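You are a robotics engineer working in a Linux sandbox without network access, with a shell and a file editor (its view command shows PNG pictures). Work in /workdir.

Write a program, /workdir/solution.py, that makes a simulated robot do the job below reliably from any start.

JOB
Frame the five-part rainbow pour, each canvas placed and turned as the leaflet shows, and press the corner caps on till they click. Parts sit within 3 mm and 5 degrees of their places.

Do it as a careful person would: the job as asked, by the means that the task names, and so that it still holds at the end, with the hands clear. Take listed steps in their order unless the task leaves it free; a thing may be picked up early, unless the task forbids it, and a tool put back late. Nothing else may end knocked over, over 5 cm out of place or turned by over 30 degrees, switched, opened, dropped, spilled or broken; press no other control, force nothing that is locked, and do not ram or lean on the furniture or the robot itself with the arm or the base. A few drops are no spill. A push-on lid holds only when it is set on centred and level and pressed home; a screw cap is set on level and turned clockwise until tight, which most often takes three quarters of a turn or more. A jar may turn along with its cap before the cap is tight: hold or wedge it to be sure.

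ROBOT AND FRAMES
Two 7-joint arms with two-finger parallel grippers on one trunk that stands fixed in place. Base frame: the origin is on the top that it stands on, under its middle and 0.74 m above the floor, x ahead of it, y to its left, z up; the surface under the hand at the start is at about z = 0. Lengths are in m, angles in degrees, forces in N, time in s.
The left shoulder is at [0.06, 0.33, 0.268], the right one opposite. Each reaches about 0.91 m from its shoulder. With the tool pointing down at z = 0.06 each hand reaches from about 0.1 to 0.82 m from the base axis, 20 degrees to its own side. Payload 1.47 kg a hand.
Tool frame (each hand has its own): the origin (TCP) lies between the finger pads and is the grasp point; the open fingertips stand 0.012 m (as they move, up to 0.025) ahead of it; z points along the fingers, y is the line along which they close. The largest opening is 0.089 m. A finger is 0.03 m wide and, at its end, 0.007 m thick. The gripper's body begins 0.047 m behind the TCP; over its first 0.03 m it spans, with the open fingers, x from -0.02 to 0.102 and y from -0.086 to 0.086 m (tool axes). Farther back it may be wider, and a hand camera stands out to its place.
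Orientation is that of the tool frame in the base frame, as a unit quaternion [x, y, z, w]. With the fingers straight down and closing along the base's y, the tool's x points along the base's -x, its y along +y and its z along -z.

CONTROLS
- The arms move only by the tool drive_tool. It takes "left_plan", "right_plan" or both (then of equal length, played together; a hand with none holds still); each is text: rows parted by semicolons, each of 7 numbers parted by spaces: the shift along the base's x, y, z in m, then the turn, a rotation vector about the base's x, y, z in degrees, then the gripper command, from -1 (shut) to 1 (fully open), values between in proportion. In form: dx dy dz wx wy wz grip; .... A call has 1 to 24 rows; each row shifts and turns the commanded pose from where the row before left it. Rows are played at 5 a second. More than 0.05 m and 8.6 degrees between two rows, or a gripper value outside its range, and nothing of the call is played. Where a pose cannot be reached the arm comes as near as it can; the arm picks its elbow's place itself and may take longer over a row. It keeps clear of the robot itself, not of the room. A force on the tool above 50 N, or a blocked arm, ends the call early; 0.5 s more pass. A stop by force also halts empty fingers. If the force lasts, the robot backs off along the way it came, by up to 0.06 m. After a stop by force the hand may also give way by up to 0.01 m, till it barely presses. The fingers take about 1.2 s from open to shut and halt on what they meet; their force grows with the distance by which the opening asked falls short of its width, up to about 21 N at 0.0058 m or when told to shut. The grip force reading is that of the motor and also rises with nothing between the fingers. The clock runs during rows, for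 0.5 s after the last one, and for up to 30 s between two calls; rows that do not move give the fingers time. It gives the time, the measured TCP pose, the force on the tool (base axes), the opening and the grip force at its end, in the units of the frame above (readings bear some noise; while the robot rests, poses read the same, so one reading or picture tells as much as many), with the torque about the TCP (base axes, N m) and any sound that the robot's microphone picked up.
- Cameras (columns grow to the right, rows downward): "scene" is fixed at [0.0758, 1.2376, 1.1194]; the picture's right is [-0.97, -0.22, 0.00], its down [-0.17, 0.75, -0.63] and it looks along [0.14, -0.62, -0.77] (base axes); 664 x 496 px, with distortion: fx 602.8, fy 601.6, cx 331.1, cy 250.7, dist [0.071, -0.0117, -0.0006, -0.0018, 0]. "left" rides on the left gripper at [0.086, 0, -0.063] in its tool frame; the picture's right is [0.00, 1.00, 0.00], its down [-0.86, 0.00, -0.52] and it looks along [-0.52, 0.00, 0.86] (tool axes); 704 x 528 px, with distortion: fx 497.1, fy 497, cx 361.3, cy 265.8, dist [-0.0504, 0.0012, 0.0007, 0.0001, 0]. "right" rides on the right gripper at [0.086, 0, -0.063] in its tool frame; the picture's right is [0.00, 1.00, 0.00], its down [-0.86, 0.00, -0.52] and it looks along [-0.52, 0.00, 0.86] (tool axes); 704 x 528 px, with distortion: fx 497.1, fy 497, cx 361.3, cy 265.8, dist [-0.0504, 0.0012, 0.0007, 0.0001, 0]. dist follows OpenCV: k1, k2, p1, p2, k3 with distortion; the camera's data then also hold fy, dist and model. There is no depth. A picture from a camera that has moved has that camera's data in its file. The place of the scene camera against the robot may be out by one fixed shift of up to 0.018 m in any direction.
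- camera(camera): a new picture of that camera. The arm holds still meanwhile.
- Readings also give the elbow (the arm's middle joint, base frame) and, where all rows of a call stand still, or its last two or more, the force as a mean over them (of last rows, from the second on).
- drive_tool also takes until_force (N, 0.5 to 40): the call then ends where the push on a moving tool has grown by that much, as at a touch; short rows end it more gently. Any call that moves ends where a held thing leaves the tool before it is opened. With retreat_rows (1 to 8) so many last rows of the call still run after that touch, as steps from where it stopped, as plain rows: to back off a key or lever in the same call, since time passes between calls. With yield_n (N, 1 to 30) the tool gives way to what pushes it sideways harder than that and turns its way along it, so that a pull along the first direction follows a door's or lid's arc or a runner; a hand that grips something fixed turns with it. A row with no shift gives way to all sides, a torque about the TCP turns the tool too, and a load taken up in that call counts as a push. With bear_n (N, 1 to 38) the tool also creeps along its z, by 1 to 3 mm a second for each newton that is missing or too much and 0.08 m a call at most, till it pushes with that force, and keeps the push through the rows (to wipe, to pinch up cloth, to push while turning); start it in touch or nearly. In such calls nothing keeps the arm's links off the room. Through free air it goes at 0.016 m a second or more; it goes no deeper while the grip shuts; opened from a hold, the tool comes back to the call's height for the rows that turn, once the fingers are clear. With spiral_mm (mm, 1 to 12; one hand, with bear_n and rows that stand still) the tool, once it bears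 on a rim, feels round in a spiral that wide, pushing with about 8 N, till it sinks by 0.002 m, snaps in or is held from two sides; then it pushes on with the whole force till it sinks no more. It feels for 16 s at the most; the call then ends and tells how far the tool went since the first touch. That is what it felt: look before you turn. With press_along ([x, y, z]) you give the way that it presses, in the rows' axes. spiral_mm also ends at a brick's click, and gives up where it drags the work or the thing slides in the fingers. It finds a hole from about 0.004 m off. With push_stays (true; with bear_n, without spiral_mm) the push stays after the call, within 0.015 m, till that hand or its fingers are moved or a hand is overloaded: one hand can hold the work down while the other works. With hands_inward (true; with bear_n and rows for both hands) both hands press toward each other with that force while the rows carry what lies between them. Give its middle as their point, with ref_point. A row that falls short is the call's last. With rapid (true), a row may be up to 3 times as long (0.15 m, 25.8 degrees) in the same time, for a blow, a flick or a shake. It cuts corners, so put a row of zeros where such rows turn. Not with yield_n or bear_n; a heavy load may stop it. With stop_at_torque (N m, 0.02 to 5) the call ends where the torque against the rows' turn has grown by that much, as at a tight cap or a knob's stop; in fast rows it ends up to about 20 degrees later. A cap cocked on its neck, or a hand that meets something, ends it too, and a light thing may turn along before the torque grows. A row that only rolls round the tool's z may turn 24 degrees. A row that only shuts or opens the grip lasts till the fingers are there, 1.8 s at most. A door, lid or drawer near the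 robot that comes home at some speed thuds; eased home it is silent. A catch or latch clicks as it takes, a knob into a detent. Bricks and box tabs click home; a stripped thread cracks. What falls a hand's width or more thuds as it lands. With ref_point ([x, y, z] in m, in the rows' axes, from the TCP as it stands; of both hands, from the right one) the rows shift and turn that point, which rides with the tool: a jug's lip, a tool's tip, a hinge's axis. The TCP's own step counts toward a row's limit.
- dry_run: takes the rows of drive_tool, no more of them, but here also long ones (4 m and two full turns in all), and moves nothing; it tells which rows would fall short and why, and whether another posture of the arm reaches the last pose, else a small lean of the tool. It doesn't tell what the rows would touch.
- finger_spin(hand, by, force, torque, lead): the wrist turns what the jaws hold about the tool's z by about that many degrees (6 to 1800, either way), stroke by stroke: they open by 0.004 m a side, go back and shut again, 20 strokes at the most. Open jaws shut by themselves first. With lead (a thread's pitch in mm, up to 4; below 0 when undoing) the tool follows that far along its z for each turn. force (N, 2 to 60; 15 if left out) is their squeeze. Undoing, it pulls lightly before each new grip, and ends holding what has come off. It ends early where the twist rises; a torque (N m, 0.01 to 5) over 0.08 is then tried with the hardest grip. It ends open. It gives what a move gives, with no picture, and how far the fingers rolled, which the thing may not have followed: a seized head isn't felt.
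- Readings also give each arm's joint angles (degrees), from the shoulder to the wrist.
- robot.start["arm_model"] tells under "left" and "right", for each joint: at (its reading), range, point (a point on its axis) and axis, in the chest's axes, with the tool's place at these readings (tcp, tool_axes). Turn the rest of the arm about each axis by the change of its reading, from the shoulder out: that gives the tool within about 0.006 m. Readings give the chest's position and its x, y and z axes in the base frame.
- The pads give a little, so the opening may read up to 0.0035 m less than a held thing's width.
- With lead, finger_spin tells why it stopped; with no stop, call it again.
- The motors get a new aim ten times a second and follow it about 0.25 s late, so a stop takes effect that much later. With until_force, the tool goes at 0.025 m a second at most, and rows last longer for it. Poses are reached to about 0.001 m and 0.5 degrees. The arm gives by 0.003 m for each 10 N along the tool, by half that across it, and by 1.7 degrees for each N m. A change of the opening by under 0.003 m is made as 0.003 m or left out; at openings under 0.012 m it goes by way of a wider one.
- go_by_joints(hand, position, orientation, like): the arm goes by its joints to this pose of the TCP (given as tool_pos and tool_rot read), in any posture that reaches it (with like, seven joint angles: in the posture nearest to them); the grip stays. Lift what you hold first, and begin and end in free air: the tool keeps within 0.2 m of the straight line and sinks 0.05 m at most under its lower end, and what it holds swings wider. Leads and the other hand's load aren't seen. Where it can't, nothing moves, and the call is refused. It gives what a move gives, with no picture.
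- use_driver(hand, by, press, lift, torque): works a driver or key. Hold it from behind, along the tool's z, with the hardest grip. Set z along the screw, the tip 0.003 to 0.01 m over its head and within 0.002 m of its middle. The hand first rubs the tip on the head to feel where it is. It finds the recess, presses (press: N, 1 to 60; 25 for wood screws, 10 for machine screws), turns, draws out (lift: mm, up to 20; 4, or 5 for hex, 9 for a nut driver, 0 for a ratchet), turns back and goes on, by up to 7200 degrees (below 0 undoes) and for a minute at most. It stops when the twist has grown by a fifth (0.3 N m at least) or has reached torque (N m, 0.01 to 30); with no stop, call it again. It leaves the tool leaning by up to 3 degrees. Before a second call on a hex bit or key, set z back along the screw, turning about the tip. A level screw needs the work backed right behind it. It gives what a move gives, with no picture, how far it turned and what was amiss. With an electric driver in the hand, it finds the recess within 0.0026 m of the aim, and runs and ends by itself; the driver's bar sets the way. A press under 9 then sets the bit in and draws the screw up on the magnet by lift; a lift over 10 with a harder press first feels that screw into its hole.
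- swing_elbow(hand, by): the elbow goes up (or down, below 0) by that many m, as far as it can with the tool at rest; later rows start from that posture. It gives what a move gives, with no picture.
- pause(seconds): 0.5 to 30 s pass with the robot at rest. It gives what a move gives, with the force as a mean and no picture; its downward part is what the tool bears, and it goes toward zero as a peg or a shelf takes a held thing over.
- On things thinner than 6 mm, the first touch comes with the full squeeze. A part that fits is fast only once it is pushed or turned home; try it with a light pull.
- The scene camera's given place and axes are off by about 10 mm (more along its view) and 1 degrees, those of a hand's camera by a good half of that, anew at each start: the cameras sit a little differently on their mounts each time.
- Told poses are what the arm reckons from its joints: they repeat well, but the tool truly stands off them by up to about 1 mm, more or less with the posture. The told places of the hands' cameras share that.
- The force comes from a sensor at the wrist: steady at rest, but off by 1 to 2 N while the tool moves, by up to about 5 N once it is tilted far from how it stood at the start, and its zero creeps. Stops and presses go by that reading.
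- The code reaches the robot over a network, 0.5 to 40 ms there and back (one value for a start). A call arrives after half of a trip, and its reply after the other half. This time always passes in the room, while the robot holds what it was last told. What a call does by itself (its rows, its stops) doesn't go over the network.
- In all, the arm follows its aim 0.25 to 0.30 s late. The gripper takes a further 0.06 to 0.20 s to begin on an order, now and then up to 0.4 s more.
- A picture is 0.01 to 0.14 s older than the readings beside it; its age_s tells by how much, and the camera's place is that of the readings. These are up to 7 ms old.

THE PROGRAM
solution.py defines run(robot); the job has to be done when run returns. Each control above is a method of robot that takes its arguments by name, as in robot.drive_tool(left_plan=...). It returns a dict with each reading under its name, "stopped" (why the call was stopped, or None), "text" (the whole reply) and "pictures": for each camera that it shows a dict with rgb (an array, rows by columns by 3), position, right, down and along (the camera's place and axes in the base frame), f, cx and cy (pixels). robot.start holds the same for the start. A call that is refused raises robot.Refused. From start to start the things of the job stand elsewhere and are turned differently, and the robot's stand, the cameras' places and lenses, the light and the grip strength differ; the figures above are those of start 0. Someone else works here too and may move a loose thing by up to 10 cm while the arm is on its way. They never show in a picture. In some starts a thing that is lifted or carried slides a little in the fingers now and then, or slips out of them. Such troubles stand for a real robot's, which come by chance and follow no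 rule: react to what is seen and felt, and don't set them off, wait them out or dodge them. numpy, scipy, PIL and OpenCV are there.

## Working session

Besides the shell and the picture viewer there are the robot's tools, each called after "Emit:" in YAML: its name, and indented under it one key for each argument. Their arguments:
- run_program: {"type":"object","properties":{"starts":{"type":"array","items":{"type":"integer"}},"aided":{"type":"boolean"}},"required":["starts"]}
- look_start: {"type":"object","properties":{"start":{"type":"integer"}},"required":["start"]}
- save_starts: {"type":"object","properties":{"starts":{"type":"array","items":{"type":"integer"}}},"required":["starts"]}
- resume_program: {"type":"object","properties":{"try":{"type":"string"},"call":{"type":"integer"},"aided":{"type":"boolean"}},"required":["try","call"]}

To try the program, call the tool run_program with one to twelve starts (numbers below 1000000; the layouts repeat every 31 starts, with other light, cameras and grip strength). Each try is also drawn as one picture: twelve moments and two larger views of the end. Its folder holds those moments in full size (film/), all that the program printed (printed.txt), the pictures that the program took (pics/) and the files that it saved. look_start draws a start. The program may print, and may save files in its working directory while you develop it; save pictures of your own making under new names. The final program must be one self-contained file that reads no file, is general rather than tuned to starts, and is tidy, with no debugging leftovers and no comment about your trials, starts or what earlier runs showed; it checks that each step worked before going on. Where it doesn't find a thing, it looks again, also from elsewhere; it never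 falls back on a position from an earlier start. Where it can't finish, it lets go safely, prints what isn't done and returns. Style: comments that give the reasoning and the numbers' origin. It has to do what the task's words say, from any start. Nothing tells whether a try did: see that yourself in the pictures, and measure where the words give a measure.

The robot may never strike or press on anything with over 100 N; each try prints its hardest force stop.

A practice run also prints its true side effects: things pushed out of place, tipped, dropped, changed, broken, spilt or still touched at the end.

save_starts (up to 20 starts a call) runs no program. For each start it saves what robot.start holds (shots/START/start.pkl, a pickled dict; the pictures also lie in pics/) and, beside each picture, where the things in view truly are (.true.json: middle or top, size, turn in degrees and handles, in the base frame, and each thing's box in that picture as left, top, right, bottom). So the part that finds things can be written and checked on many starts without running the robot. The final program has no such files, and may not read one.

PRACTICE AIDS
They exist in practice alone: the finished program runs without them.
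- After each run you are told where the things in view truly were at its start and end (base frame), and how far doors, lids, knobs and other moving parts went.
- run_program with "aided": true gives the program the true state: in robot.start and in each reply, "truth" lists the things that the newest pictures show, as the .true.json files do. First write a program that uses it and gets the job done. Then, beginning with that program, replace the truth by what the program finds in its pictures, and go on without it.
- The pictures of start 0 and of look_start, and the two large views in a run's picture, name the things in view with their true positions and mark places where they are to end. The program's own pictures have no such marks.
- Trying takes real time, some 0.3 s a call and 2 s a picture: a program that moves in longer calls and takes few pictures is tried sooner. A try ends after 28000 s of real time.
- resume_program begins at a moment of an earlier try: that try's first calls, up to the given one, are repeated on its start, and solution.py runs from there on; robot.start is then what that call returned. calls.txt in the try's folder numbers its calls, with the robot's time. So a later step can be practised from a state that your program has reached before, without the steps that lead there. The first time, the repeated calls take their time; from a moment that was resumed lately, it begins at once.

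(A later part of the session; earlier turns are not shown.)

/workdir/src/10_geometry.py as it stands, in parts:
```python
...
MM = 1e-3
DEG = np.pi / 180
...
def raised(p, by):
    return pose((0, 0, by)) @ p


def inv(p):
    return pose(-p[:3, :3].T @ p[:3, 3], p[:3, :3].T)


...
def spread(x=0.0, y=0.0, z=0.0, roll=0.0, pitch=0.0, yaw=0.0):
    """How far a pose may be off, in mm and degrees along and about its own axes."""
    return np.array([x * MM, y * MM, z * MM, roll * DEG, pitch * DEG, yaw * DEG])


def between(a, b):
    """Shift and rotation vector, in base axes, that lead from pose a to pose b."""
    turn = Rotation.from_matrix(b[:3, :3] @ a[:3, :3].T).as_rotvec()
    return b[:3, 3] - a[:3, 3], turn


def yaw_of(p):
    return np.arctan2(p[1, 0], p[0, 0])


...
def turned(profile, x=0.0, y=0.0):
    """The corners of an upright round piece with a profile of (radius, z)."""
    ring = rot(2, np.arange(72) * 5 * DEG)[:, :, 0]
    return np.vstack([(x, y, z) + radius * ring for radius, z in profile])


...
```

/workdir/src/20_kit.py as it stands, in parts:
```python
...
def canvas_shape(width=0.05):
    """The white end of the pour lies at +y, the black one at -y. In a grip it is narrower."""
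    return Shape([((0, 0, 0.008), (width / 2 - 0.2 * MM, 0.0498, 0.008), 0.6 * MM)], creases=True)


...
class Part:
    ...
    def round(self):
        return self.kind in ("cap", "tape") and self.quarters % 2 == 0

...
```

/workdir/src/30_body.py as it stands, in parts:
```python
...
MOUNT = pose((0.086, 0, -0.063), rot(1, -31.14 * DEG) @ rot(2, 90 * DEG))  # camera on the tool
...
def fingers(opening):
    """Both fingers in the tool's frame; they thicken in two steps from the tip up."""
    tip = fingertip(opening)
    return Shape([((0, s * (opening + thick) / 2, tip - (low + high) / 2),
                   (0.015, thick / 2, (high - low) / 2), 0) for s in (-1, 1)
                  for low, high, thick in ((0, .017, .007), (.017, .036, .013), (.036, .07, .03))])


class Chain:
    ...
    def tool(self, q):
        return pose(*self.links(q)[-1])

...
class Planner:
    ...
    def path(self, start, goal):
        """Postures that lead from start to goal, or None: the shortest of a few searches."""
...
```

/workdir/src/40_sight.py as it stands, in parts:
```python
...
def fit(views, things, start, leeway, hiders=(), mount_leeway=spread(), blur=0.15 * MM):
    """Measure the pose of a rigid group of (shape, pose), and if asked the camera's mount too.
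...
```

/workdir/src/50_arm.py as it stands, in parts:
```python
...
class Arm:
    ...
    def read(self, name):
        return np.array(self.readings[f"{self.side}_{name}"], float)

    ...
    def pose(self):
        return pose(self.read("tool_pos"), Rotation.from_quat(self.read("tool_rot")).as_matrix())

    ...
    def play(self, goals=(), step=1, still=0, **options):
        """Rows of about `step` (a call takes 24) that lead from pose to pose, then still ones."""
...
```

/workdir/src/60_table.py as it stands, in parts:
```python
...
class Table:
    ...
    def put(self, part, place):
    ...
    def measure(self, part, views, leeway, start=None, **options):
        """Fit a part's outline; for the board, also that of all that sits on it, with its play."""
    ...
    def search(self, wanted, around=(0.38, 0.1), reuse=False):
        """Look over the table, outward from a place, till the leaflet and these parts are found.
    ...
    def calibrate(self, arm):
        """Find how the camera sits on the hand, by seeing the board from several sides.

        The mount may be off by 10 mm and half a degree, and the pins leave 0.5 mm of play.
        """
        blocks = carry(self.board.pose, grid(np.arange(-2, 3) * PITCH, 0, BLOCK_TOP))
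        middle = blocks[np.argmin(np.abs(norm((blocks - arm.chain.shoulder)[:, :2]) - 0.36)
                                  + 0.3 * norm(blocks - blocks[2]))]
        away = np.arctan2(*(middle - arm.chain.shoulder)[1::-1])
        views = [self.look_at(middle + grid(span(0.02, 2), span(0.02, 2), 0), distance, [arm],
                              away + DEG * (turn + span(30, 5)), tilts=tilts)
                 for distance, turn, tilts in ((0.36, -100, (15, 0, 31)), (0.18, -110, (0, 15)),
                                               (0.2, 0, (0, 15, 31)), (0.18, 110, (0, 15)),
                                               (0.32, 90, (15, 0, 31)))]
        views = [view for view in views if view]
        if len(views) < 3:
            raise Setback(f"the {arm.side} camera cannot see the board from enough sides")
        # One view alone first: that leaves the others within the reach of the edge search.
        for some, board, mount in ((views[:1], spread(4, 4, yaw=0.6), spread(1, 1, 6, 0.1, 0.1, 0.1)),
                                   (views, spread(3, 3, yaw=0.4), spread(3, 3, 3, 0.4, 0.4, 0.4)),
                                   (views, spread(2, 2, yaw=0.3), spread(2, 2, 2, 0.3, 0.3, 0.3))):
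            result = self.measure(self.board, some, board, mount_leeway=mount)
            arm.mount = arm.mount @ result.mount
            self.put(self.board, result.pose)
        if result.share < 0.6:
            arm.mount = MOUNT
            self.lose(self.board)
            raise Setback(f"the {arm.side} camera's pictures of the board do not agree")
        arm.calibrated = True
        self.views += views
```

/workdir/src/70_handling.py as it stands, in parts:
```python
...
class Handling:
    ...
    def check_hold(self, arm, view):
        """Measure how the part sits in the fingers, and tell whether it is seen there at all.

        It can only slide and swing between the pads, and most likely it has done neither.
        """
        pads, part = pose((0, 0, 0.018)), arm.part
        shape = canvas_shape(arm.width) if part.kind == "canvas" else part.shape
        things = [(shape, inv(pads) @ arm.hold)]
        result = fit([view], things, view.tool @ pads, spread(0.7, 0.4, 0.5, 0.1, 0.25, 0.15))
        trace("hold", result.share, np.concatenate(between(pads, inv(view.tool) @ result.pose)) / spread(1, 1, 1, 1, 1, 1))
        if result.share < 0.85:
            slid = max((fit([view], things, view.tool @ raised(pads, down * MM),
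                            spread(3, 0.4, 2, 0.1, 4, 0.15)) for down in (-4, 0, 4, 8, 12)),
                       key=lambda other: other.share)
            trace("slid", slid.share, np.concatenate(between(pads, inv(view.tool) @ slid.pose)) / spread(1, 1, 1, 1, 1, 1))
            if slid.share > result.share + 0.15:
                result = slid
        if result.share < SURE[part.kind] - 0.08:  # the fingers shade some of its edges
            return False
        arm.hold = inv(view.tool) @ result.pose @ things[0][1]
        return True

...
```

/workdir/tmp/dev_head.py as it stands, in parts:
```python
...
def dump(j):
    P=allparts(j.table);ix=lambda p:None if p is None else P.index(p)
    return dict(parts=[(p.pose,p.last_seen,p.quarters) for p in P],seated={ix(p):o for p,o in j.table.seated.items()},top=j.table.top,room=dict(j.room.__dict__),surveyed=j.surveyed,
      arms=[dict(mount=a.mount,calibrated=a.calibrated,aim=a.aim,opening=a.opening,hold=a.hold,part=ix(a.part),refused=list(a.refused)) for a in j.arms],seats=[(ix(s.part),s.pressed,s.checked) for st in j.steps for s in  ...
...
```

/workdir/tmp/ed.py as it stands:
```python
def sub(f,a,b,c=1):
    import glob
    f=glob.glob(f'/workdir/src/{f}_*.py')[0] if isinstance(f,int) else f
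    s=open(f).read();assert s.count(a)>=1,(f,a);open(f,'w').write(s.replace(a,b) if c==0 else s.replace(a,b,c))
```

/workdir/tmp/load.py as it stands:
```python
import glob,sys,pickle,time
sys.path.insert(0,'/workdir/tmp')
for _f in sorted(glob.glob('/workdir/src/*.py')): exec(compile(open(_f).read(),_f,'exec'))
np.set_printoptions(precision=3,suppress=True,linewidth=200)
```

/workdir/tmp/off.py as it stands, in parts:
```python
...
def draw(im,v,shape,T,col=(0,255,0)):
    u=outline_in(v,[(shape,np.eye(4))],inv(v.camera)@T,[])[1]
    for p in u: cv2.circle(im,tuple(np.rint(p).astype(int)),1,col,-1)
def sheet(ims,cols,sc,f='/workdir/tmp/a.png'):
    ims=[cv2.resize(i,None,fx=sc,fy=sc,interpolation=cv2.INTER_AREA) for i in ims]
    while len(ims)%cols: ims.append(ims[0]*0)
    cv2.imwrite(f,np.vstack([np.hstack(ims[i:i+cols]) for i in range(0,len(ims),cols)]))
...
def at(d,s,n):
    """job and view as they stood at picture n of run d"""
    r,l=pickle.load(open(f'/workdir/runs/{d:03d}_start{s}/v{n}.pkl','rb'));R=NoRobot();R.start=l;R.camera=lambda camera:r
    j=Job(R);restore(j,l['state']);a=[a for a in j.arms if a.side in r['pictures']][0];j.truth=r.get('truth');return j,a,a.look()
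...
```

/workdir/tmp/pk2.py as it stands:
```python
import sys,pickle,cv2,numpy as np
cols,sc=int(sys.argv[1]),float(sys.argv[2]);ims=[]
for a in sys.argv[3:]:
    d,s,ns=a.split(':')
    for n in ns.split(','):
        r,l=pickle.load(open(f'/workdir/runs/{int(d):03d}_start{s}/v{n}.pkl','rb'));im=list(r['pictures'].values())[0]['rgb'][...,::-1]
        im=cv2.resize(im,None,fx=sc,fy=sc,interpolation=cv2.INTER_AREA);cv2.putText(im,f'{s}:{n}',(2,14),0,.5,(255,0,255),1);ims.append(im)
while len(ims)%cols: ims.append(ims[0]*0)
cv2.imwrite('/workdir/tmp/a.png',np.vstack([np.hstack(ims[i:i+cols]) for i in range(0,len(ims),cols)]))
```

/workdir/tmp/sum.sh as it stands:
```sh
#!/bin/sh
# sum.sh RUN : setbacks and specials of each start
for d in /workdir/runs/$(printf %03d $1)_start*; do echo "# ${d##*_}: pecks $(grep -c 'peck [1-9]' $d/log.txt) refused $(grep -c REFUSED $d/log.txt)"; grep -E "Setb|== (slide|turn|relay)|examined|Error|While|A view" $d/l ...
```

```bash
cd /workdir; tmp/sum.sh 34 110 60 | uniq -c | cut -c4-
```

```text
   1 # start1: pecks 16 refused 31
   1 ! the left camera's pictures of the board do not agree
   1 ! the purple canvas does not go down into its place
   1 13 ! the purple canvas does not lie in the fingers as it should
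   1 ! the long rail does not go down into its place
   1 14 ! the long rail does not lie in the fingers as it should
   1 2 ! the short rail does not lie in the fingers as it should
   1 ! the board is no longer where it was
   1 # start12: pecks 6 refused 0
   1 # start13: pecks 4 refused 0
   1 ! the short rail is no longer where it was
   1 v62 examined 0.97 0 [206.17 542.06 0.12] -57.33 0.49
   1 ! the cap is no longer where it was
   1 v79 examined 0.78 0 [195.59 -131.65 -0.73] 12.05 2.32
   1 # start4: pecks 0 refused 0
   1 ! left arm: stopped in row 4 (left hand): the held thing left the tool; the commanded pose is now the measured
   1 v64 examined 0.87 3 [359.18 262.91 0.27] 85.24 6.27
   1 18 ! no arm gets at the long rail
   1 # start7: pecks 10 refused 0
   1 ! left arm: the held thing left the tool; the commanded pose is now the measured one
   1 v21 examined 0.97 0 [597.99 398.14 0.32] 86.81 0.97
   1 ! the fingers did not close on the blue canvas
   1 v38 examined 0.97 0 [675.52 434.05 0.25] -154.96 0.47
   1 # start8: pecks 8 refused 0
   1 ! left arm: the held thing left the tool; the commanded pose is now the measured one
   1 v61 examined 0.95 3 [403.29 77.36 26.33] -173.35 18.30
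   1 v61 == turn short rail 3 left [0.45 0.45]
   1 v67 examined 0.94 1 [450.89 452.34 -0.4] -179.96 0.27
   1 v67 == turn short rail 1 left [0.42 0.47]
   1 v73 examined 0.94 3 [425.45 468.98 -0.32] 2.03 0.59
   1 v73 == turn short rail 3 left [0.45 0.45]
   1 v79 examined 0.95 3 [451.23 446.49 -0.92] 1.90 0.34
   1 v79 == turn short rail 3 left [0.45 0.45]
   1 v85 examined 0.91 3 [450.31 445.73 -0.07] -2.28 0.97
   1 v85 == turn short rail 3 left [0.45 0.45]
   1 v91 examined 0.91 3 [450.73 445.87 -0.54] -0.53 0.32
   1 v91 == turn short rail 3 left [0.45 0.45]
   1 v97 examined 0.95 3 [450.71 445.74 0.33] 0.05 0.88
   1 v97 == turn short rail 3 left [0.45 0.45]
   1 v103 examined 1.00 3 [451.22 463.49 -0.14] -0.12 0.72
   1 v103 == turn short rail 3 left [0.45 0.45]
   1 v109 examined 0.96 3 [451.24 450.83 -0.5] 0.38 0.49
   1 v109 == turn short rail 3 left [0.45 0.45]
   1 v115 examined 0.97 3 [451. 447.01 -0.58] -0.03 0.08
```

```bash
cd /workdir; head -70 runs/034_start1/log.txt | cut -c1-170 | grep -v "alone\|REFUSED"; python3 - <<'E'
import sys;sys.path.insert(0,'/workdir/tmp');exec(open('/workdir/tmp/off.py').read())
j,a,v=at(34,1,40)
for a in j.arms:
    d=inv(MOUNT)@a.mount;print(a.side,d[:3,3]/MM,between(np.eye(4),d)[1]/DEG)
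E
python3 tmp/pk2.py 5 .35 34:1:0,1,2,3,4,5,6,7,8,9,10,11,12,13,14,15,16,17,18,19
```

```text
   v-1 advance call 0 t 0.00
Setback: the left camera's pictures of the board do not agree
   v8 advance call 24 t 41.10
   v24 == purple canvas left 0.11 0.00
   v26 hold 0.43 [-0.29  0.27 -0.42  0.02  0.14 -0.08]
   v26 slid 0.61 [ 0.3   0.04 -3.18  0.   -4.18  0.03]
   v26 board 0.97 [-1.97 -0.28 -0.05  0.57]
   v27 hold 0.66 [0.12 0.03 0.05 0.   0.02 0.03]
   v27 slid 0.64 [0.12 0.05 0.18 0.01 0.19 0.01]
   v27 board 0.95 [ 0.2   0.29  0.14 -0.05]
   v27 down [ 0.07 -0.68 13.8 ]
Setback: the purple canvas does not go down into its place
   v27 advance call 79 t 121.30
   v28 hold 0.52 [-0.21 -0.05  0.4   0.01 -0.08 -0.07]
   v28 slid 0.63 [-0.14 -0.1  -0.13  0.   -1.17  0.02]
   v28 == purple canvas left 0.12 0.00
   v30 hold 0.48 [-0.01  0.26 -0.32  0.02  0.16 -0.07]
   v30 slid 0.57 [ 0.55  0.07 -3.04  0.   -3.94  0.05]
   v30 board 0.91 [-0.32 -0.33 -0.22  0.09]
   v31 hold 0.46 [ 0.14  0.03 -0.12  0.02  0.16 -0.1 ]
   v31 slid 0.57 [ 0.45 -0.02 -1.84  0.01 -2.43 -0.06]
Setback: the purple canvas does not lie in the fingers as it should
   v31 advance call 103 t 156.20
   v32 hold 0.58 [-0.1  -0.04  0.16  0.02 -0.04 -0.13]
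   v32 slid 0.58 [-0.12 -0.04  0.19  0.02 -0.07 -0.13]
   v32 == purple canvas left 0.12 0.00
   v34 hold 0.43 [-0.48  0.25 -0.47  0.02  0.17 -0.06]
   v34 slid 0.49 [-0.33  0.22 -0.73  0.03  0.38 -0.07]
Setback: the purple canvas does not lie in the fingers as it should
   v34 advance call 125 t 189.60
   v35 hold 0.57 [-0.6   0.15 -0.27  0.02  0.06 -0.1 ]
   v35 slid 0.57 [-0.57  0.16 -0.34  0.02  0.11 -0.11]
   v35 == purple canvas left 0.12 0.00
   v37 hold 0.43 [-0.19  0.28 -0.4   0.02  0.17 -0.06]
   v37 slid 0.50 [ 0.07  0.21 -0.84  0.03  0.52 -0.07]
Setback: the purple canvas does not lie in the fingers as it should
   v37 advance call 145 t 220.80
   v38 hold 0.58 [-0.24  0.13 -0.29  0.02  0.1  -0.09]
   v38 slid 0.58 [-0.19  0.14 -0.4   0.02  0.2  -0.1 ]
   v38 == purple canvas left 0.12 0.00
   v40 hold 0.43 [ 0.66  0.29 -0.45  0.02  0.1  -0.08]
   v40 slid 0.49 [ 0.9   0.23 -0.82  0.03  0.36 -0.1 ]
Setback: the purple canvas does not lie in the fingers as it should
   v40 advance call 166 t 253.00
   v41 hold 0.58 [ 0.58  0.15 -0.26  0.02  0.07 -0.11]
   v41 slid 0.58 [ 0.61  0.16 -0.28  0.02  0.12 -0.11]
   v41 == purple canvas left 0.12 0.00
   v43 hold 0.44 [-0.27  0.25 -0.5   0.02  0.21 -0.07]
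   v43 slid 0.58 [ 0.33  0.06 -3.39  0.   -3.95  0.05]
Setback: the purple canvas does not lie in the fingers as it should
   v43 advance call 187 t 285.40
   v44 hold 0.59 [-0.37  0.18 -0.37  0.03  0.12 -0.14]
   v44 slid 0.59 [-0.36  0.18 -0.4   0.03  0.17 -0.15]
   v44 == purple canvas left 0.12 0.00
   v46 hold 0.46 [-0.42  0.25 -0.51  0.03  0.08 -0.08]
   v46 slid 0.55 [ 0.14  0.06 -3.1   0.   -4.12  0.04]
Setback: the purple canvas does not lie in the fingers as it should
   v46 advance call 208 t 314.00
   v47 hold 0.58 [-0.57  0.18 -0.32  0.03 -0.06 -0.13]
   v47 slid 0.59 [-0.59  0.17 -0.29  0.03 -0.11 -0.12]
   v47 == purple canvas left 0.12 0.00
   v49 hold 0.48 [-0.03  0.27 -0.3   0.03  0.09 -0.06]
   v49 slid 0.48 [ 0.15  0.21 -0.59  0.03  0.31 -0.07]
   v49 board 0.96 [0.26 0.11 0.09 0.01]
   v50 hold 0.45 [ 0.14  0.03 -0.14  0.02  0.12 -0.12]
left [  0.3    3.49 -11.  ] [-0.39  0.29  0.27]
right [2.3  6.48 4.78] [0.11 0.32 0.51]
```

View /workdir/tmp/a.png

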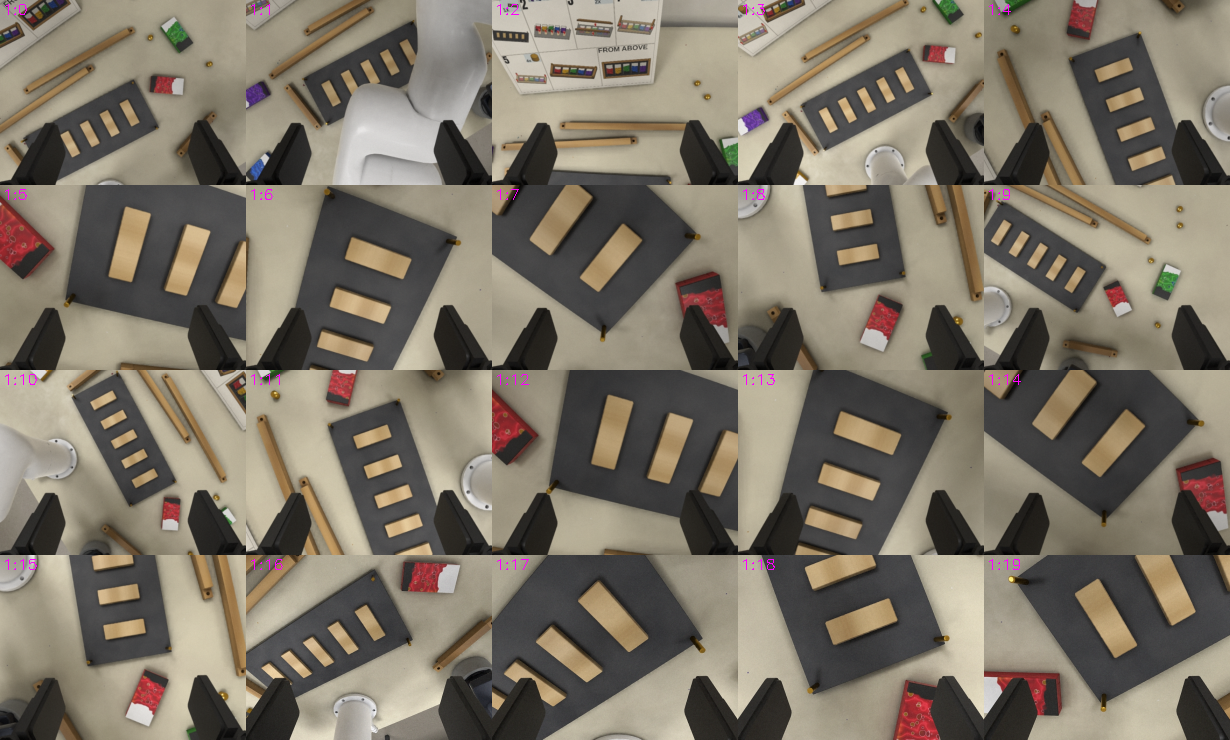

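```bash
cd /workdir && cat > tmp/t2.py <<'E'
import sys;sys.path.insert(0,'/workdir/tmp');exec(open('/workdir/tmp/off.py').read())
def ms(a):
    d=inv(MOUNT)@a.mount;return d[:3,3]/MM,between(np.eye(4),d)[1]/DEG
for ns in ((4,5,6,7,8),(11,12,13,14,15),(4,5,6,7,8,11,12,13,14,15)):
    j,a,v=at(34,1,ns[0]);vs=[]
    for n in ns:
        _,_,v=at(34,1,n);v.arm=a;vs.append(v)
    t=j.table;print('start',t.board.pose[:2,3],yaw_of(t.board.pose)/DEG,[(x['centre'],x['yaw']) for x in j.truth if 'board' in x['name']])
    for some, board, mount in [(vs[:1], spread(4, 4, yaw=0.6), spread(1, 1, 6, 0.1, 0.1, 0.1))]+[(vs, spread(3, 3, yaw=0.4), spread(3, 3, 3, 0.4, 0.4, 0.4))]+[(vs, spread(2, 2, yaw=0.3), spread(2, 2, 2, 0.3, 0.3, 0.3))]*4:
        r=t.measure(t.board,some,board,mount_leeway=mount);a.mount=a.mount@r.mount;t.put(t.board,r.pose)
        print('%.2f'%r.share,*ms(a),r.pose[:2,3]/MM,'%.2f'%(yaw_of(r.pose)/DEG),np.array([t.measure(t.board,[v],spread(.1,.1,.1)).share for v in vs]))
    for v in vs:
        r=t.measure(t.board,[v],spread(2,2,2,.4,.4,.4));print('   %.2f'%r.share,np.concatenate(between(t.board.pose,r.pose))/spread(1,1,1,1,1,1))
E
python3 tmp/t2.py
```

```text
start [0.28 0.27] -92.33280523206712 [([0.272, 0.272, 0.02], -93.0)]
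0.16 [  0.     0.27 -10.6 ] [-0.04  0.01  0.  ] [277.91 265.08] -92.30 [0.18 0.03 0.14 0.05 0.06]
0.38 [  8.12   2.   -11.08] [-0.35 -0.11  0.2 ] [275.46 267.58] -92.52 [0.13 0.04 0.06 0.89 0.23]
0.44 [  0.94   3.56 -10.6 ] [-0.36  0.13  0.36] [270.97 271.46] -92.64 [0.91 0.39 0.57 0.76 0.51]
0.95 [  0.21   4.01 -10.9 ] [-0.28  0.3   0.41] [270.63 271.49] -92.70 [0.89 0.97 0.96 0.95 0.97]
0.95 [  0.17   4.02 -10.9 ] [-0.27  0.3   0.44] [270.71 271.49] -92.73 [0.89 0.97 0.96 0.95 0.97]
0.95 [  0.17   4.03 -10.9 ] [-0.27  0.29  0.47] [270.79 271.49] -92.76 [0.89 0.97 0.96 0.95 0.97]
   0.90 [-0.03 -0.12  0.51  0.06 -0.25  0.03]
   0.96 [-0.1  -0.03  0.07 -0.11  0.04 -0.  ]
   0.96 [-0.1   0.06 -0.07 -0.03 -0.36 -0.02]
   0.94 [ 0.01  0.03  0.05  0.01 -0.14  0.01]
   0.97 [ 0.   -0.07 -0.39 -0.05 -0.25  0.01]
start [0.27 0.28] -92.31819443952021 [([0.272, 0.272, 0.02], -93.0)]
0.03 [ -0.16   0.01 -10.77] [-0.    0.01  0.  ] [270.67 279.76] -92.28 [0.03 0.02 0.04 0.05 0.08]
0.09 [  0.74   3.72 -11.29] [-0.33  0.22  0.17] [270.33 275.67] -92.44 [0.18 0.07 0.06 0.04 0.18]
0.95 [  0.3    3.49 -11.  ] [-0.39  0.29  0.27] [270.4 271.6] -92.56 [0.94 0.97 0.93 0.92 0.95]
0.94 [  0.27   3.49 -11.  ] [-0.4   0.28  0.36] [270.6 271.6] -92.65 [0.94 0.97 0.93 0.92 0.95]
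0.94 [  0.25   3.49 -11.  ] [-0.39  0.28  0.43] [270.77 271.59] -92.72 [0.95 0.96 0.93 0.92 0.95]
0.94 [  0.23   3.51 -10.99] [-0.39  0.27  0.49] [270.91 271.59] -92.79 [0.95 0.95 0.93 0.92 0.95]
   0.97 [ 0.05 -0.21  0.64  0.15 -0.26  0.01]
   0.94 [-0.15  0.03  0.04 -0.1  -0.04 -0.  ]
   0.93 [-0.11  0.05 -0.06  0.04 -0.29  0.02]
   0.91 [ 0.01  0.06  0.05  0.02 -0.01 -0.02]
   0.96 [ 0.13 -0.12 -0.52 -0.12 -0.18  0.01]
start [0.28 0.27] -92.33280523206712 [([0.272, 0.272, 0.02], -93.0)]
0.16 [  0.     0.27 -10.6 ] [-0.04  0.01  0.  ] [277.91 265.08] -92.30 [0.18 0.03 0.14 0.05 0.06 0.15 0.01 0.08 0.03 0.07]
0.44 [ -1.32   2.78 -11.34] [-0.19 -0.17  0.35] [274.34 267.72] -92.70 [0.9  0.19 0.16 0.02 0.09 0.95 0.15 0.12 0.03 0.09]
0.58 [  0.16   1.25 -11.1 ] [-0.61  0.12  0.63] [272.14 270.47] -92.97 [0.89 0.11 0.9  0.22 0.05 0.95 0.12 0.84 0.3  0.07]
0.96 [  0.14   3.75 -10.96] [-0.34  0.25  0.76] [271.51 271.54] -93.06 [0.89 0.96 0.97 0.94 0.97 0.95 0.95 0.94 0.94 0.95]
0.95 [  0.13   3.77 -10.96] [-0.34  0.25  0.81] [271.62 271.54] -93.10 [0.89 0.96 0.96 0.94 0.97 0.94 0.94 0.94 0.93 0.95]
0.95 [  0.12   3.77 -10.96] [-0.34  0.25  0.85] [271.71 271.54] -93.14 [0.89 0.97 0.97 0.94 0.97 0.94 0.94 0.94 0.93 0.95]
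   0.90 [ 0.08 -0.02  0.58  0.08 -0.28  0.03]
   0.97 [-0.15 -0.09  0.24 -0.05  0.01  0.  ]
   0.96 [-0.08  0.02  0.04  0.   -0.3  -0.01]
   0.95 [ 0.01  0.04 -0.08 -0.05 -0.15  0.02]
   0.96 [-0.08 -0.18 -0.44 -0.07 -0.24  0.01]
   0.96 [-0.02 -0.29  0.55  0.11 -0.26  0.02]
   0.93 [-0.12  0.08  0.17 -0.04  0.01  0.  ]
   0.93 [-0.15  0.1  -0.22 -0.04 -0.25  0.03]
   0.91 [-0.04  0.06  0.02  0.   -0.08 -0.01]
   0.95 [ 0.16 -0.01 -0.43 -0.09 -0.18  0.01]
```

```bash
cd /workdir && grep -n "long rail" runs/034_start1/log.txt | head -12; awk '/== long rail/{c++} c>=1 && c<=3' runs/034_start1/log.txt | grep -v REFUSED | cut -c1-150 | head -60; cat > tmp/t3.py <<'E'
import sys;sys.path.insert(0,'/workdir/tmp');exec(open('/workdir/tmp/off.py').read())
ims=[]
for n in map(int,sys.argv[3:]):
    j,a,v=at(int(sys.argv[1]),int(sys.argv[2]),n);im=v.rgb[...,::-1].copy()
    if a.part: draw(im,v,canvas_shape(a.width) if a.part.kind=='canvas' else a.part.shape,v.tool@a.hold)
    draw(im,v,fingers(a.width),v.tool,(255,0,255));ims.append(im)
sheet(ims,2,1)
E
python3 tmp/t3.py 34 1 34 35
```

```text
193:   v92 == long rail left 0.04 0.00
214:Setback: the long rail does not go down into its place
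218:   v97 == long rail left 0.04 0.00
221:Setback: the long rail does not lie in the fingers as it should
225:   v101 == long rail left 0.04 0.00
228:Setback: the long rail does not lie in the fingers as it should
232:   v105 == long rail left 0.04 0.00
253:   v110 seat long rail 1.00 [-0.98  0.05  0.2   0.    0.    0.12]
256:   v110 == long rail left 3.46 0.00
260:Setback: the long rail does not lie in the fingers as it should
267:   v114 == long rail left 3.46 0.00
271:Setback: the long rail does not lie in the fingers as it should
   v92 == long rail left 0.04 0.00
   v95 hold 0.65 [ 0.    0.13  0.04  0.   -0.02 -0.1 ]
   v95 slid 0.71 [ 0.03  0.08 -4.1   0.   -4.43 -0.13]
   v95 board 0.86 [-0.21 -0.36 -0.59 -0.3 ]
   v95 alone 0.79 [ 0.16 -0.01 -0.02  0.03] [272.17 270.57  -0.34] -92.67
   v96 hold 0.66 [ 0.    0.09  0.14  0.   -0.04 -0.1 ]
   v96 slid 0.74 [ 0.05  0.1  -0.58  0.   -1.33 -0.14]
   v96 board 0.90 [-0.46 -0.21  0.32  0.11]
   v96 alone 1.00 [ 0.76 -0.03 -0.11 -0.06] [272.47 270.32  -0.13] -92.62
   v96 above [0.11 0.41] 0.07
   v96 peck 0 2.20 [-0.19 -0.25 -1.45] [ 0.06 -1.4   1.4 ] 0.23
   v96 peck 1 2.84 [-0.24 -0.2  -2.35] [ 1.02 -0.35  2.2 ] 0.18
   v96 peck 2 3.16 [-0.13 -1.55 -3.25] [1.07 0.65 0.8 ] 0.06
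   v96 peck 0 5.16 [-0.34  0.06 -3.95] [1.48 0.57 3.3 ] 0.29
   v96 peck 1 5.04 [-0.42 -0.65 -5.25] [0.44 1.22 1.  ] 0.03
   v96 peck 0 7.04 [ 0.1   0.07 -6.25] [-0.39 -0.32  1.7 ] 0.29
   v96 peck 1 7.56 [-0.34 -0.01 -7.55] [2.65 1.12 1.5 ] 0.29
   v96 peck 2 8.16 [-0.17 -1.8  -7.55] [0.2  2.11 1.2 ] 0.09
   v96 peck 0 10.16 [-0.2   0.13 -9.65] [-0.09 -0.3   1.8 ] 0.28
   v96 peck 1 10.64 [ -0.21   0.22 -10.85] [2.13 1.5  2.  ] 0.14
   v96 down [ 0.73 -4.17 14.45]
Setback: the long rail does not go down into its place
   v96 advance call 489 t 709.20
   v97 hold 0.45 [ 0.    0.26 -0.04  0.   -0.02 -0.09]
   v97 slid 0.70 [-0.11 -0.02 -2.11 -0.    1.48 -0.18]
   v97 == long rail left 0.04 0.00
   v100 hold 0.64 [ 0.    0.15  0.04  0.   -0.02 -0.09]
   v100 slid 0.71 [ 0.01  0.07 -4.    0.   -4.42 -0.12]
Setback: the long rail does not lie in the fingers as it should
   v100 advance call 510 t 736.50
   v101 hold 0.69 [ 0.    0.14  0.03  0.   -0.01 -0.2 ]
   v101 slid 0.72 [ 0.29  0.    5.52 -0.    4.62 -0.17]
   v101 == long rail left 0.04 0.00
   v104 hold 0.64 [ 0.    0.15  0.03  0.   -0.02 -0.1 ]
   v104 slid 0.73 [-0.    0.08 -3.94  0.   -4.53 -0.12]
Setback: the long rail does not lie in the fingers as it should
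   v104 advance call 528 t 765.30
   v105 hold 0.63 [ 0.    0.06  0.08  0.   -0.03 -0.12]
   v105 slid 0.72 [-0.03  0.04 -3.84  0.   -4.58 -0.13]
```

View /workdir/tmp/a.png

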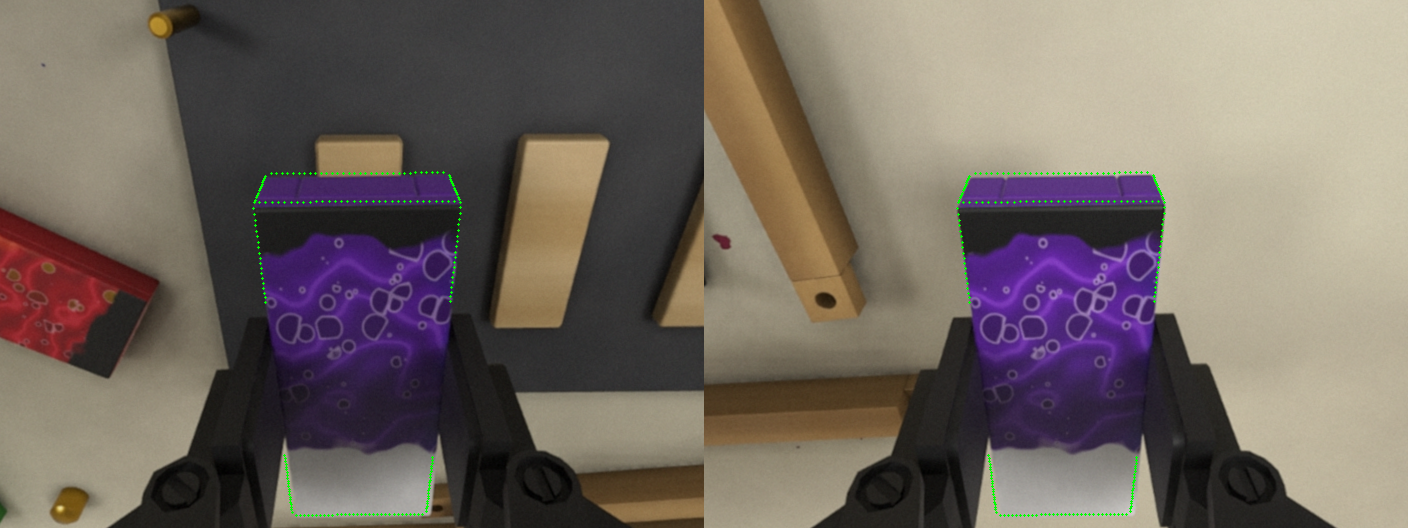

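```bash
cd /workdir; cat > tmp/t4.py <<'E'
import sys,glob;sys.path.insert(0,'/workdir/tmp');exec(open('/workdir/tmp/off.py').read())
out=[]
for f in sorted(glob.glob('/workdir/runs/03[1-4]_start*')):
    d,s=int(f.split('/')[-1][:3]),int(f.split('start')[1]);rec=[]
    for n in range(45):
        try: r,l=pickle.load(open(f'{f}/v{n}.pkl','rb'))
        except FileNotFoundError: break
        st=l['state'];rec.append((list(r['pictures'])[0],[a['calibrated'] for a in st['arms']],[a['part'] for a in st['arms']]))
    for i,side in enumerate(('left','right')):
        k=next((n for n,x in enumerate(rec) if x[1][i]),None)
        if k and k>5: out.append((d,s,side,[n for n in range(k-5,k) if rec[n][0]==side],[n for n,x in enumerate(rec) if x[0]==side and x[2][i] in range(2,7)][:4]))
pickle.dump(out,open('/workdir/tmp/cals.pkl','wb'));print(len(out))
E
python3 tmp/t4.py; cat > tmp/t5.py <<'E'
import sys;sys.path.insert(0,'/workdir/tmp');exec(open('/workdir/tmp/off.py').read())
def ms(a):
    d=inv(MOUNT)@a.mount;return np.append(d[:3,3]/MM,between(np.eye(4),d)[1]/DEG)
seen=set()
for d,s,side,ns,hs in pickle.load(open('/workdir/tmp/cals.pkl','rb'))[::-1]:
    if (s,side) in seen: continue
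    seen.add((s,side))
    j,a,v=at(d,s,ns[0]);vs=[]
    for n in ns:
        _,_,v=at(d,s,n);v.arm=a;vs.append(v)
    t=j.table;sh=[]
    for k in range(5):
        r=t.measure(t.board,vs,spread(5,5,yaw=1),mount_leeway=spread(4,4,6,.6,.6,1));a.mount=a.mount@r.mount;t.put(t.board,r.pose);sh.append(r.share)
    H=[]
    for n in hs:
        _,b,v=at(d,s,n);old=ms(b);b.mount=a.mount;pads=pose((0,0,.018))
        h=b.hold.copy();h[1,3]=0;h[:3,:3]=np.round(h[:3,:3])
        r=fit([v],[(canvas_shape(b.width),inv(pads)@h)],v.tool@pads,spread(1,.8,1,.1,.5,.7));x=np.concatenate(between(pads,inv(v.tool)@r.pose))/spread(1,1,1,1,1,1);H.append((r.share,*x[[1,2,4,5]]))
    print(d,s,side[0],np.array(sh),ms(a),'oldroll %.2f'%old[5] if H else '',np.median(H,0) if H else '',flush=True)
E
time python3 tmp/t5.py
```

```text
32
34 8 r [0.95 0.94 0.95 0.95 0.95] [  2.79  -9.48 -13.8   -0.56   0.18   0.04]  
34 8 l [0.96 0.96 0.96 0.96 0.96] [-5.17 -0.76  2.41 -0.39  0.15 -0.66] oldroll -0.26 [ 0.97  0.27 -0.35  0.3  -0.59]
34 7 r [0.91 0.91 0.92 0.92 0.91] [-0.56 -3.07 -3.21  0.69  0.78 -0.7 ]  
34 7 l [0.94 0.93 0.93 0.93 0.93] [-0.19  2.01  9.51 -0.59  0.49 -0.35] oldroll -0.14 [ 0.97  0.11 -0.49  0.29  0.05]
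34 4 r [0.94 0.93 0.93 0.93 0.93] [-2.52  3.84  1.52 -0.26  0.14  0.08] oldroll 0.11 [ 0.92 -0.31 -0.54  0.21  0.07]
34 4 l [0.94 0.94 0.94 0.94 0.94] [-2.86  5.13  5.26  0.65  0.9   0.19] oldroll 0.11 [ 0.98 -0.38 -0.52  0.32  0.06]
34 13 r [0.93 0.94 0.93 0.94 0.93] [ 6.21 -3.43  3.53  0.16 -0.05 -0.36] oldroll -0.21 [ 0.91  0.1   0.12  0.52 -0.35]
34 13 l [0.93 0.94 0.94 0.94 0.94] [ -2.59   1.76 -12.59   0.02   0.08   0.05] oldroll -0.02 [ 0.92  0.15 -0.32  0.3  -0.17]
34 12 r [0.81 0.8  0.8  0.81 0.81] [ 6.19 -9.89  5.3  -0.26  0.04 -1.2 ] oldroll -0.04 [ 0.93  0.96 -0.05  0.32 -0.72]
34 12 l [0.84 0.84 0.83 0.83 0.83] [-1.88  0.95 -1.85 -0.02 -0.06  0.17] oldroll 0.09 [ 0.95 -0.41 -0.21  0.5   0.23]
34 1 r [0.96 0.96 0.96 0.97 0.96] [2.34 6.49 4.78 0.11 0.3  0.59]  
34 1 l [0.94 0.94 0.94 0.94 0.94] [  0.13   3.53 -10.99  -0.39   0.24   0.86] oldroll 0.27 [ 0.84  0.03  0.79  0.36 -0.24]
33 30 r [0.88 0.88 0.88 0.88 0.88] [ 3.74 -0.08 12.55  0.03 -0.59 -0.03]  
33 30 l [0.97 0.97 0.97 0.97 0.97] [-2.63 -5.77  7.95  0.29 -0.66  0.05] oldroll -0.04 [ 0.98 -0.01  0.17  0.46  0.06]
33 24 r [0.87 0.86 0.86 0.86 0.86] [ 3.65  1.53  8.29  0.27  0.07 -1.25] oldroll -0.60 [ 0.98  1.18 -0.15  0.26 -1.03]
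33 24 l [0.93 0.92 0.92 0.91 0.92] [ 2.15  4.87 10.14  0.14 -0.78 -0.56] oldroll -0.24 [ 0.97  0.29 -0.3   0.08 -0.64]
33 20 r [0.95 0.94 0.94 0.94 0.94] [-6.01 -2.04 -0.28 -0.41  0.45  0.19] oldroll 0.19 [ 0.07 -0.11  0.27 -0.06 -0.3 ]
33 20 l [0.91 0.91 0.91 0.91 0.91] [-3.21  4.51  8.44 -0.17 -0.28 -0.24] oldroll -0.21 [ 0.54 -0.39  0.14  0.23  0.38]
33 0 r [0.98 0.98 0.98 0.98 0.98] [-5.11 -6.8  -3.81 -1.02  0.24 -0.07]  
33 0 l [0.95 0.95 0.95 0.95 0.95] [ 4.44  0.3  -4.11  0.38  0.4  -1.57] oldroll -0.39 [ 0.85  1.34 -0.5   0.39 -1.29]
32 15 r [0.93 0.93 0.93 0.94 0.93] [-4.26 -1.66 -1.16 -0.29  0.03 -0.5 ] oldroll -0.30 [ 0.95 -0.15  0.03  0.56 -0.13]
32 15 l [0.92 0.92 0.93 0.92 0.93] [ 3.08 -1.07 -6.16  0.15 -0.18  0.69] oldroll 0.22 [ 0.95 -0.4  -0.14  0.28  0.68]
32 11 r [0.97 0.97 0.97 0.97 0.97] [ 1.08  4.32  0.04 -0.1  -0.03 -0.75] oldroll -0.61 [ 0.95  0.19 -0.29  0.37 -0.21]
32 11 l [0.86 0.86 0.87 0.86 0.86] [-2.38 -0.46  0.26  0.56  0.28 -0.54] oldroll -0.15 [ 0.83  0.15 -0.36  0.31 -0.37]
real	0m43.913s
user	1m0.761s
sys	0m0.319s
```

```bash
cd /workdir && cat > tmp/t5.py <<'E'
import sys;sys.path.insert(0,'/workdir/tmp');exec(open('/workdir/tmp/off.py').read())
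def ms(a):
    d=inv(MOUNT)@a.mount;return np.append(d[:3,3]/MM,between(np.eye(4),d)[1]/DEG)
seen=set()
for d,s,side,ns,hs in pickle.load(open('/workdir/tmp/cals.pkl','rb'))[::-1]:
    if (s,side) in seen or d<33: continue
    seen.add((s,side))
    j,a,v=at(d,s,ns[0]);vs=[]
    for n in ns:
        _,_,v=at(d,s,n);v.arm=a;vs.append(v)
    t=j.table;sh=[]
    for k in range(2):
        r=t.measure(t.board,vs,spread(5,5,yaw=1),mount_leeway=spread(4,4,8,.5,.5));a.mount=a.mount@r.mount;t.put(t.board,r.pose);sh.append(r.share)
    H=[];last=None
    for n in range(max(ns),200):
        try: r,l=pickle.load(open(f'/workdir/runs/{d:03d}_start{s}/v{n}.pkl','rb'))
        except FileNotFoundError: break
        p=l['state']['arms'][side=='right']['part']
        if side not in r['pictures'] or p is None or p>10 or p==last: continue
        last=p
        _,b,v=at(d,s,n);b.mount=a.mount;pads=pose((0,0,.018))
        r=fit([v],[(canvas_shape(b.width) if p<7 else b.part.shape,inv(pads)@b.hold)],v.tool@pads,spread(0.7, 0.4, 0.5, 0.1, 0.25, 0.05),mount_leeway=spread(yaw=.4))
        H.append('%s%.2f/%.2f'%(b.part.kind[0],r.share,yaw_of(r.mount)/DEG))
    print(d,s,side[0],np.array(sh),*H,flush=True)
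E
time python3 tmp/t5.py
```

```text
34 8 r [0.95 0.95] l1.00/0.06
34 8 l [0.95 0.95] c0.98/-0.07 c0.98/-0.04 c0.99/-0.04 c0.58/0.05 c0.99/-0.01 l0.99/-0.09 s0.94/-0.04 s0.99/-0.07
34 7 r [0.87 0.87] s1.00/-0.01
34 7 l [0.94 0.94] c0.97/-0.30 c0.93/-0.38 c0.98/-0.38 c1.00/-0.48 c1.00/-0.35 l1.00/-0.35 l1.00/-0.36 s0.98/-0.38
34 4 r [0.94 0.94] c0.89/0.13
34 4 l [0.94 0.93] c0.98/0.11 c0.96/0.09 c0.99/0.11 c0.98/0.13 l0.98/0.14
34 13 r [0.92 0.92] c0.75/0.03 s1.00/0.05
34 13 l [0.93 0.93] c0.91/0.32 c0.91/0.23 c0.99/0.21 c1.00/0.24 l1.00/0.23 l1.00/0.25 s0.92/0.29
34 12 r [0.82 0.81] c0.93/-0.20 c0.82/-0.07 s1.00/-0.12
34 12 l [0.82 0.83] c0.91/-0.06 c0.97/-0.09 c0.72/-0.13 l1.00/-0.06 l1.00/-0.11 s0.80/-0.13
34 1 r [0.97 0.97]
34 1 l [0.95 0.95] c0.79/0.97 c0.73/1.03 c0.81/0.77 c0.83/0.88 c0.93/0.82 l0.96/1.02 l0.97/1.06 l0.96/1.00 s0.85/1.14 s0.95/1.06
33 30 r [0.88 0.88]
33 30 l [0.97 0.97] c0.19/0.04 c0.98/-0.10 c0.97/0.08 c1.00/-0.06 c0.99/-0.01 l1.00/-0.08 l1.00/-0.03 s1.00/-0.08 s0.91/-0.10
33 24 r [0.87 0.87] c0.99/-0.09 c0.96/-0.10 l1.00/-0.24 s0.98/-0.08
33 24 l [0.93 0.93] c0.76/0.16 c0.98/0.11 c0.25/-0.06 l0.99/0.14 s1.00/0.07
33 20 r [0.95 0.95] c0.73/-0.01
33 20 l [0.9 0.9] c0.91/-0.70 c0.93/-0.56 c1.00/-0.73 c0.99/-0.71 l1.00/-0.66 l1.00/-0.70 s0.99/-0.74 s0.96/-0.71
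33 0 r [0.98 0.98]
33 0 l [0.91 0.91] c0.87/-0.03 c0.82/-0.08 c0.99/-0.15 c0.81/-0.15 c0.98/-0.17 l0.99/-0.21 l1.00/-0.10 s0.96/0.01 s0.99/-0.13
real	0m18.802s
user	0m23.366s
sys	0m1.362s
```

```bash
cd /workdir && cat > tmp/p.py <<'E'
exec(open('tmp/ed.py').read())
sub(60,'''        # One view alone first: that leaves the others within the reach of the edge search.
        for some, board, mount in ((views[:1], spread(4, 4, yaw=0.6), spread(1, 1, 6, 0.1, 0.1, 0.1)),
                                   (views, spread(3, 3, yaw=0.4), spread(3, 3, 3, 0.4, 0.4, 0.4)),
                                   (views, spread(2, 2, yaw=0.3), spread(2, 2, 2, 0.3, 0.3, 0.3))):
            result = self.measure(self.board, some, board, mount_leeway=mount)
            arm.mount = arm.mount @ result.mount
            self.put(self.board, result.pose)
        if result.share < 0.6:
''','''        for scale in (1, 1, 0.5):
            result = self.measure(self.board, views, scale * spread(5, 5, yaw=1),
                                  mount_leeway=scale * spread(4, 4, 8, 0.5, 0.5))
            arm.mount = arm.mount @ result.mount
            self.put(self.board, result.pose)
        if result.share < 0.68:
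''')
sub(60,'''        The mount may be off by 10 mm and half a degree, and the pins leave 0.5 mm of play.
''','''        The mount may be off by 15 mm and a degree, and the pins leave 0.5 mm of play. Its turn
        about the line of sight hardly shows here; that is read off the parts in the fingers.
''')
sub(70,'''        It can only slide and swing between the pads, and most likely it has done neither.
''','''        It can only slide and swing between the pads, and most likely it has done neither. They
        hold it square; so if it looks askew, it is the camera that is turned.
''')
sub(70,'''        result = fit([view], things, view.tool @ pads, spread(0.7, 0.4, 0.5, 0.1, 0.25, 0.15))
''','''        measure = functools.partial(fit, [view], things,
                                    mount_leeway=spread(yaw=0.35 * (part.kind != "cap")))
        result = measure(view.tool @ pads, spread(0.7, 0.4, 0.5, 0.1, 0.25, 0.08))
''')
sub(70,'''            slid = max((fit([view], things, view.tool @ raised(pads, down * MM),
                            spread(3, 0.4, 2, 0.1, 4, 0.15)) for down in (-4, 0, 4, 8, 12)),
                       key=lambda other: other.share)
''','''            slid = max((measure(view.tool @ raised(pads, down * MM), spread(3, 0.4, 2, 0.1, 4, 0.08))
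                        for down in (-4, 0, 4, 8, 12)), key=lambda other: other.share)
''')
sub(70,'''        arm.hold = inv(view.tool) @ result.pose @ things[0][1]
''','''        arm.hold, arm.mount = inv(view.tool) @ result.pose @ things[0][1], arm.mount @ result.mount
''')
E
python3 tmp/p.py; python3 tmp/pk2.py 3 .6 34:4:62,63,64 34:8:59,62,63,74,75,76; grep "advance" runs/034_start8/log.txt | tail -20 | head -8; awk '$1>=305 && $1<=332' runs/034_start8/moves.txt | cut -c1-150
```

```text
   v56 advance call 239 t 304.00
   v57 advance call 246 t 312.30
   v61 advance call 255 t 322.70
   v63 advance call 273 t 351.10
   v67 advance call 282 t 363.30
   v69 advance call 298 t 386.40
   v73 advance call 307 t 397.30
   v75 advance call 324 t 427.40
306 397.3 go_by l [0.4283, 0.5015, 0.2112] w 0.0889 g 0.1 F [-0.2, -0.4, 0.2]  
308 400.7 drive l [0.4283, 0.5015, 0.211] w 0.0258 g 0.0 F [-0.1, 0.0, 0.3]  
309 403.4 go_by l [0.4257, 0.4691, 0.0997] w 0.0258 g 0.0 F [-0.2, 0.1, 0.1]  
311 404.6 drive l [0.4257, 0.469, 0.0591] w 0.0258 g 0.0 F [-0.2, 0.0, 0.2]  
312 406.1 drive l [0.426, 0.4688, 0.0355] w 0.0258 g 0.0 F [0.0, 0.1, 0.2]  
313 407.2 drive l [0.4259, 0.4688, 0.0353] w 0.0201 g 23.8 F [0.0, 0.2, 0.4]  
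314 408.6 drive l [0.426, 0.4692, 0.1004] w 0.0201 g 24.1 F [0.2, 0.2, 0.1]  
315 412.4 go_by l [0.425, 0.3791, 0.1497] w 0.0201 g 23.7 F [0.0, -0.3, 0.0]  
316 416.4 go_by l [0.4504, 0.3281, 0.2555] w 0.0201 g 24.3 F [-0.5, 0.0, 0.0]  
317 417.7 go_by l [0.4648, 0.3233, 0.2108] w 0.0201 g 24.5 F [0.3, -0.1, 0.2]  
318 419.1 go_by l [0.4503, 0.3283, 0.0952] w 0.0201 g 24.1 F [-0.5, -0.1, 0.3]  
320 421.0 drive l [0.4517, 0.4204, 0.0522] w 0.0201 g 23.8 F [0.0, 0.1, 0.1]  
321 422.6 drive l [0.452, 0.4199, 0.0326] w 0.0201 g 24.0 F [0.0, 0.2, 0.1]  
322 423.5 drive l [0.452, 0.4199, 0.0325] w 0.0258 g 0.1 F [0.0, -0.2, 0.5]  
323 425.2 drive l [0.4521, 0.4003, 0.0318] w 0.0258 g 0.1 F [-0.2, 0.3, 0.5]  
324 427.4 drive l [0.4537, 0.3065, 0.0972] w 0.0258 g 0.0 F [-0.1, -0.1, 0.6]  
325 430.5 go_by l [0.3573, 0.48, 0.432] w 0.0258 g 0.1 F [-0.2, -0.1, 0.5]  
326 432.3 drive l [0.3573, 0.4798, 0.432] w 0.0889 g 0.0 F [0.1, 0.0, 0.4]  
328 433.9 go_by l [0.3697, 0.4459, 0.2705] w 0.0889 g 0.1 F [0.3, -0.5, 0.3]  
330 436.5 go_by l [0.4851, 0.4467, 0.2118] w 0.0889 g 0.0 F [0.2, -0.1, 0.5]  
332 439.8 go_by l [0.4524, 0.4785, 0.2114] w 0.0889 g 0.0 F [-0.1, 0.2, 0.5]  
```

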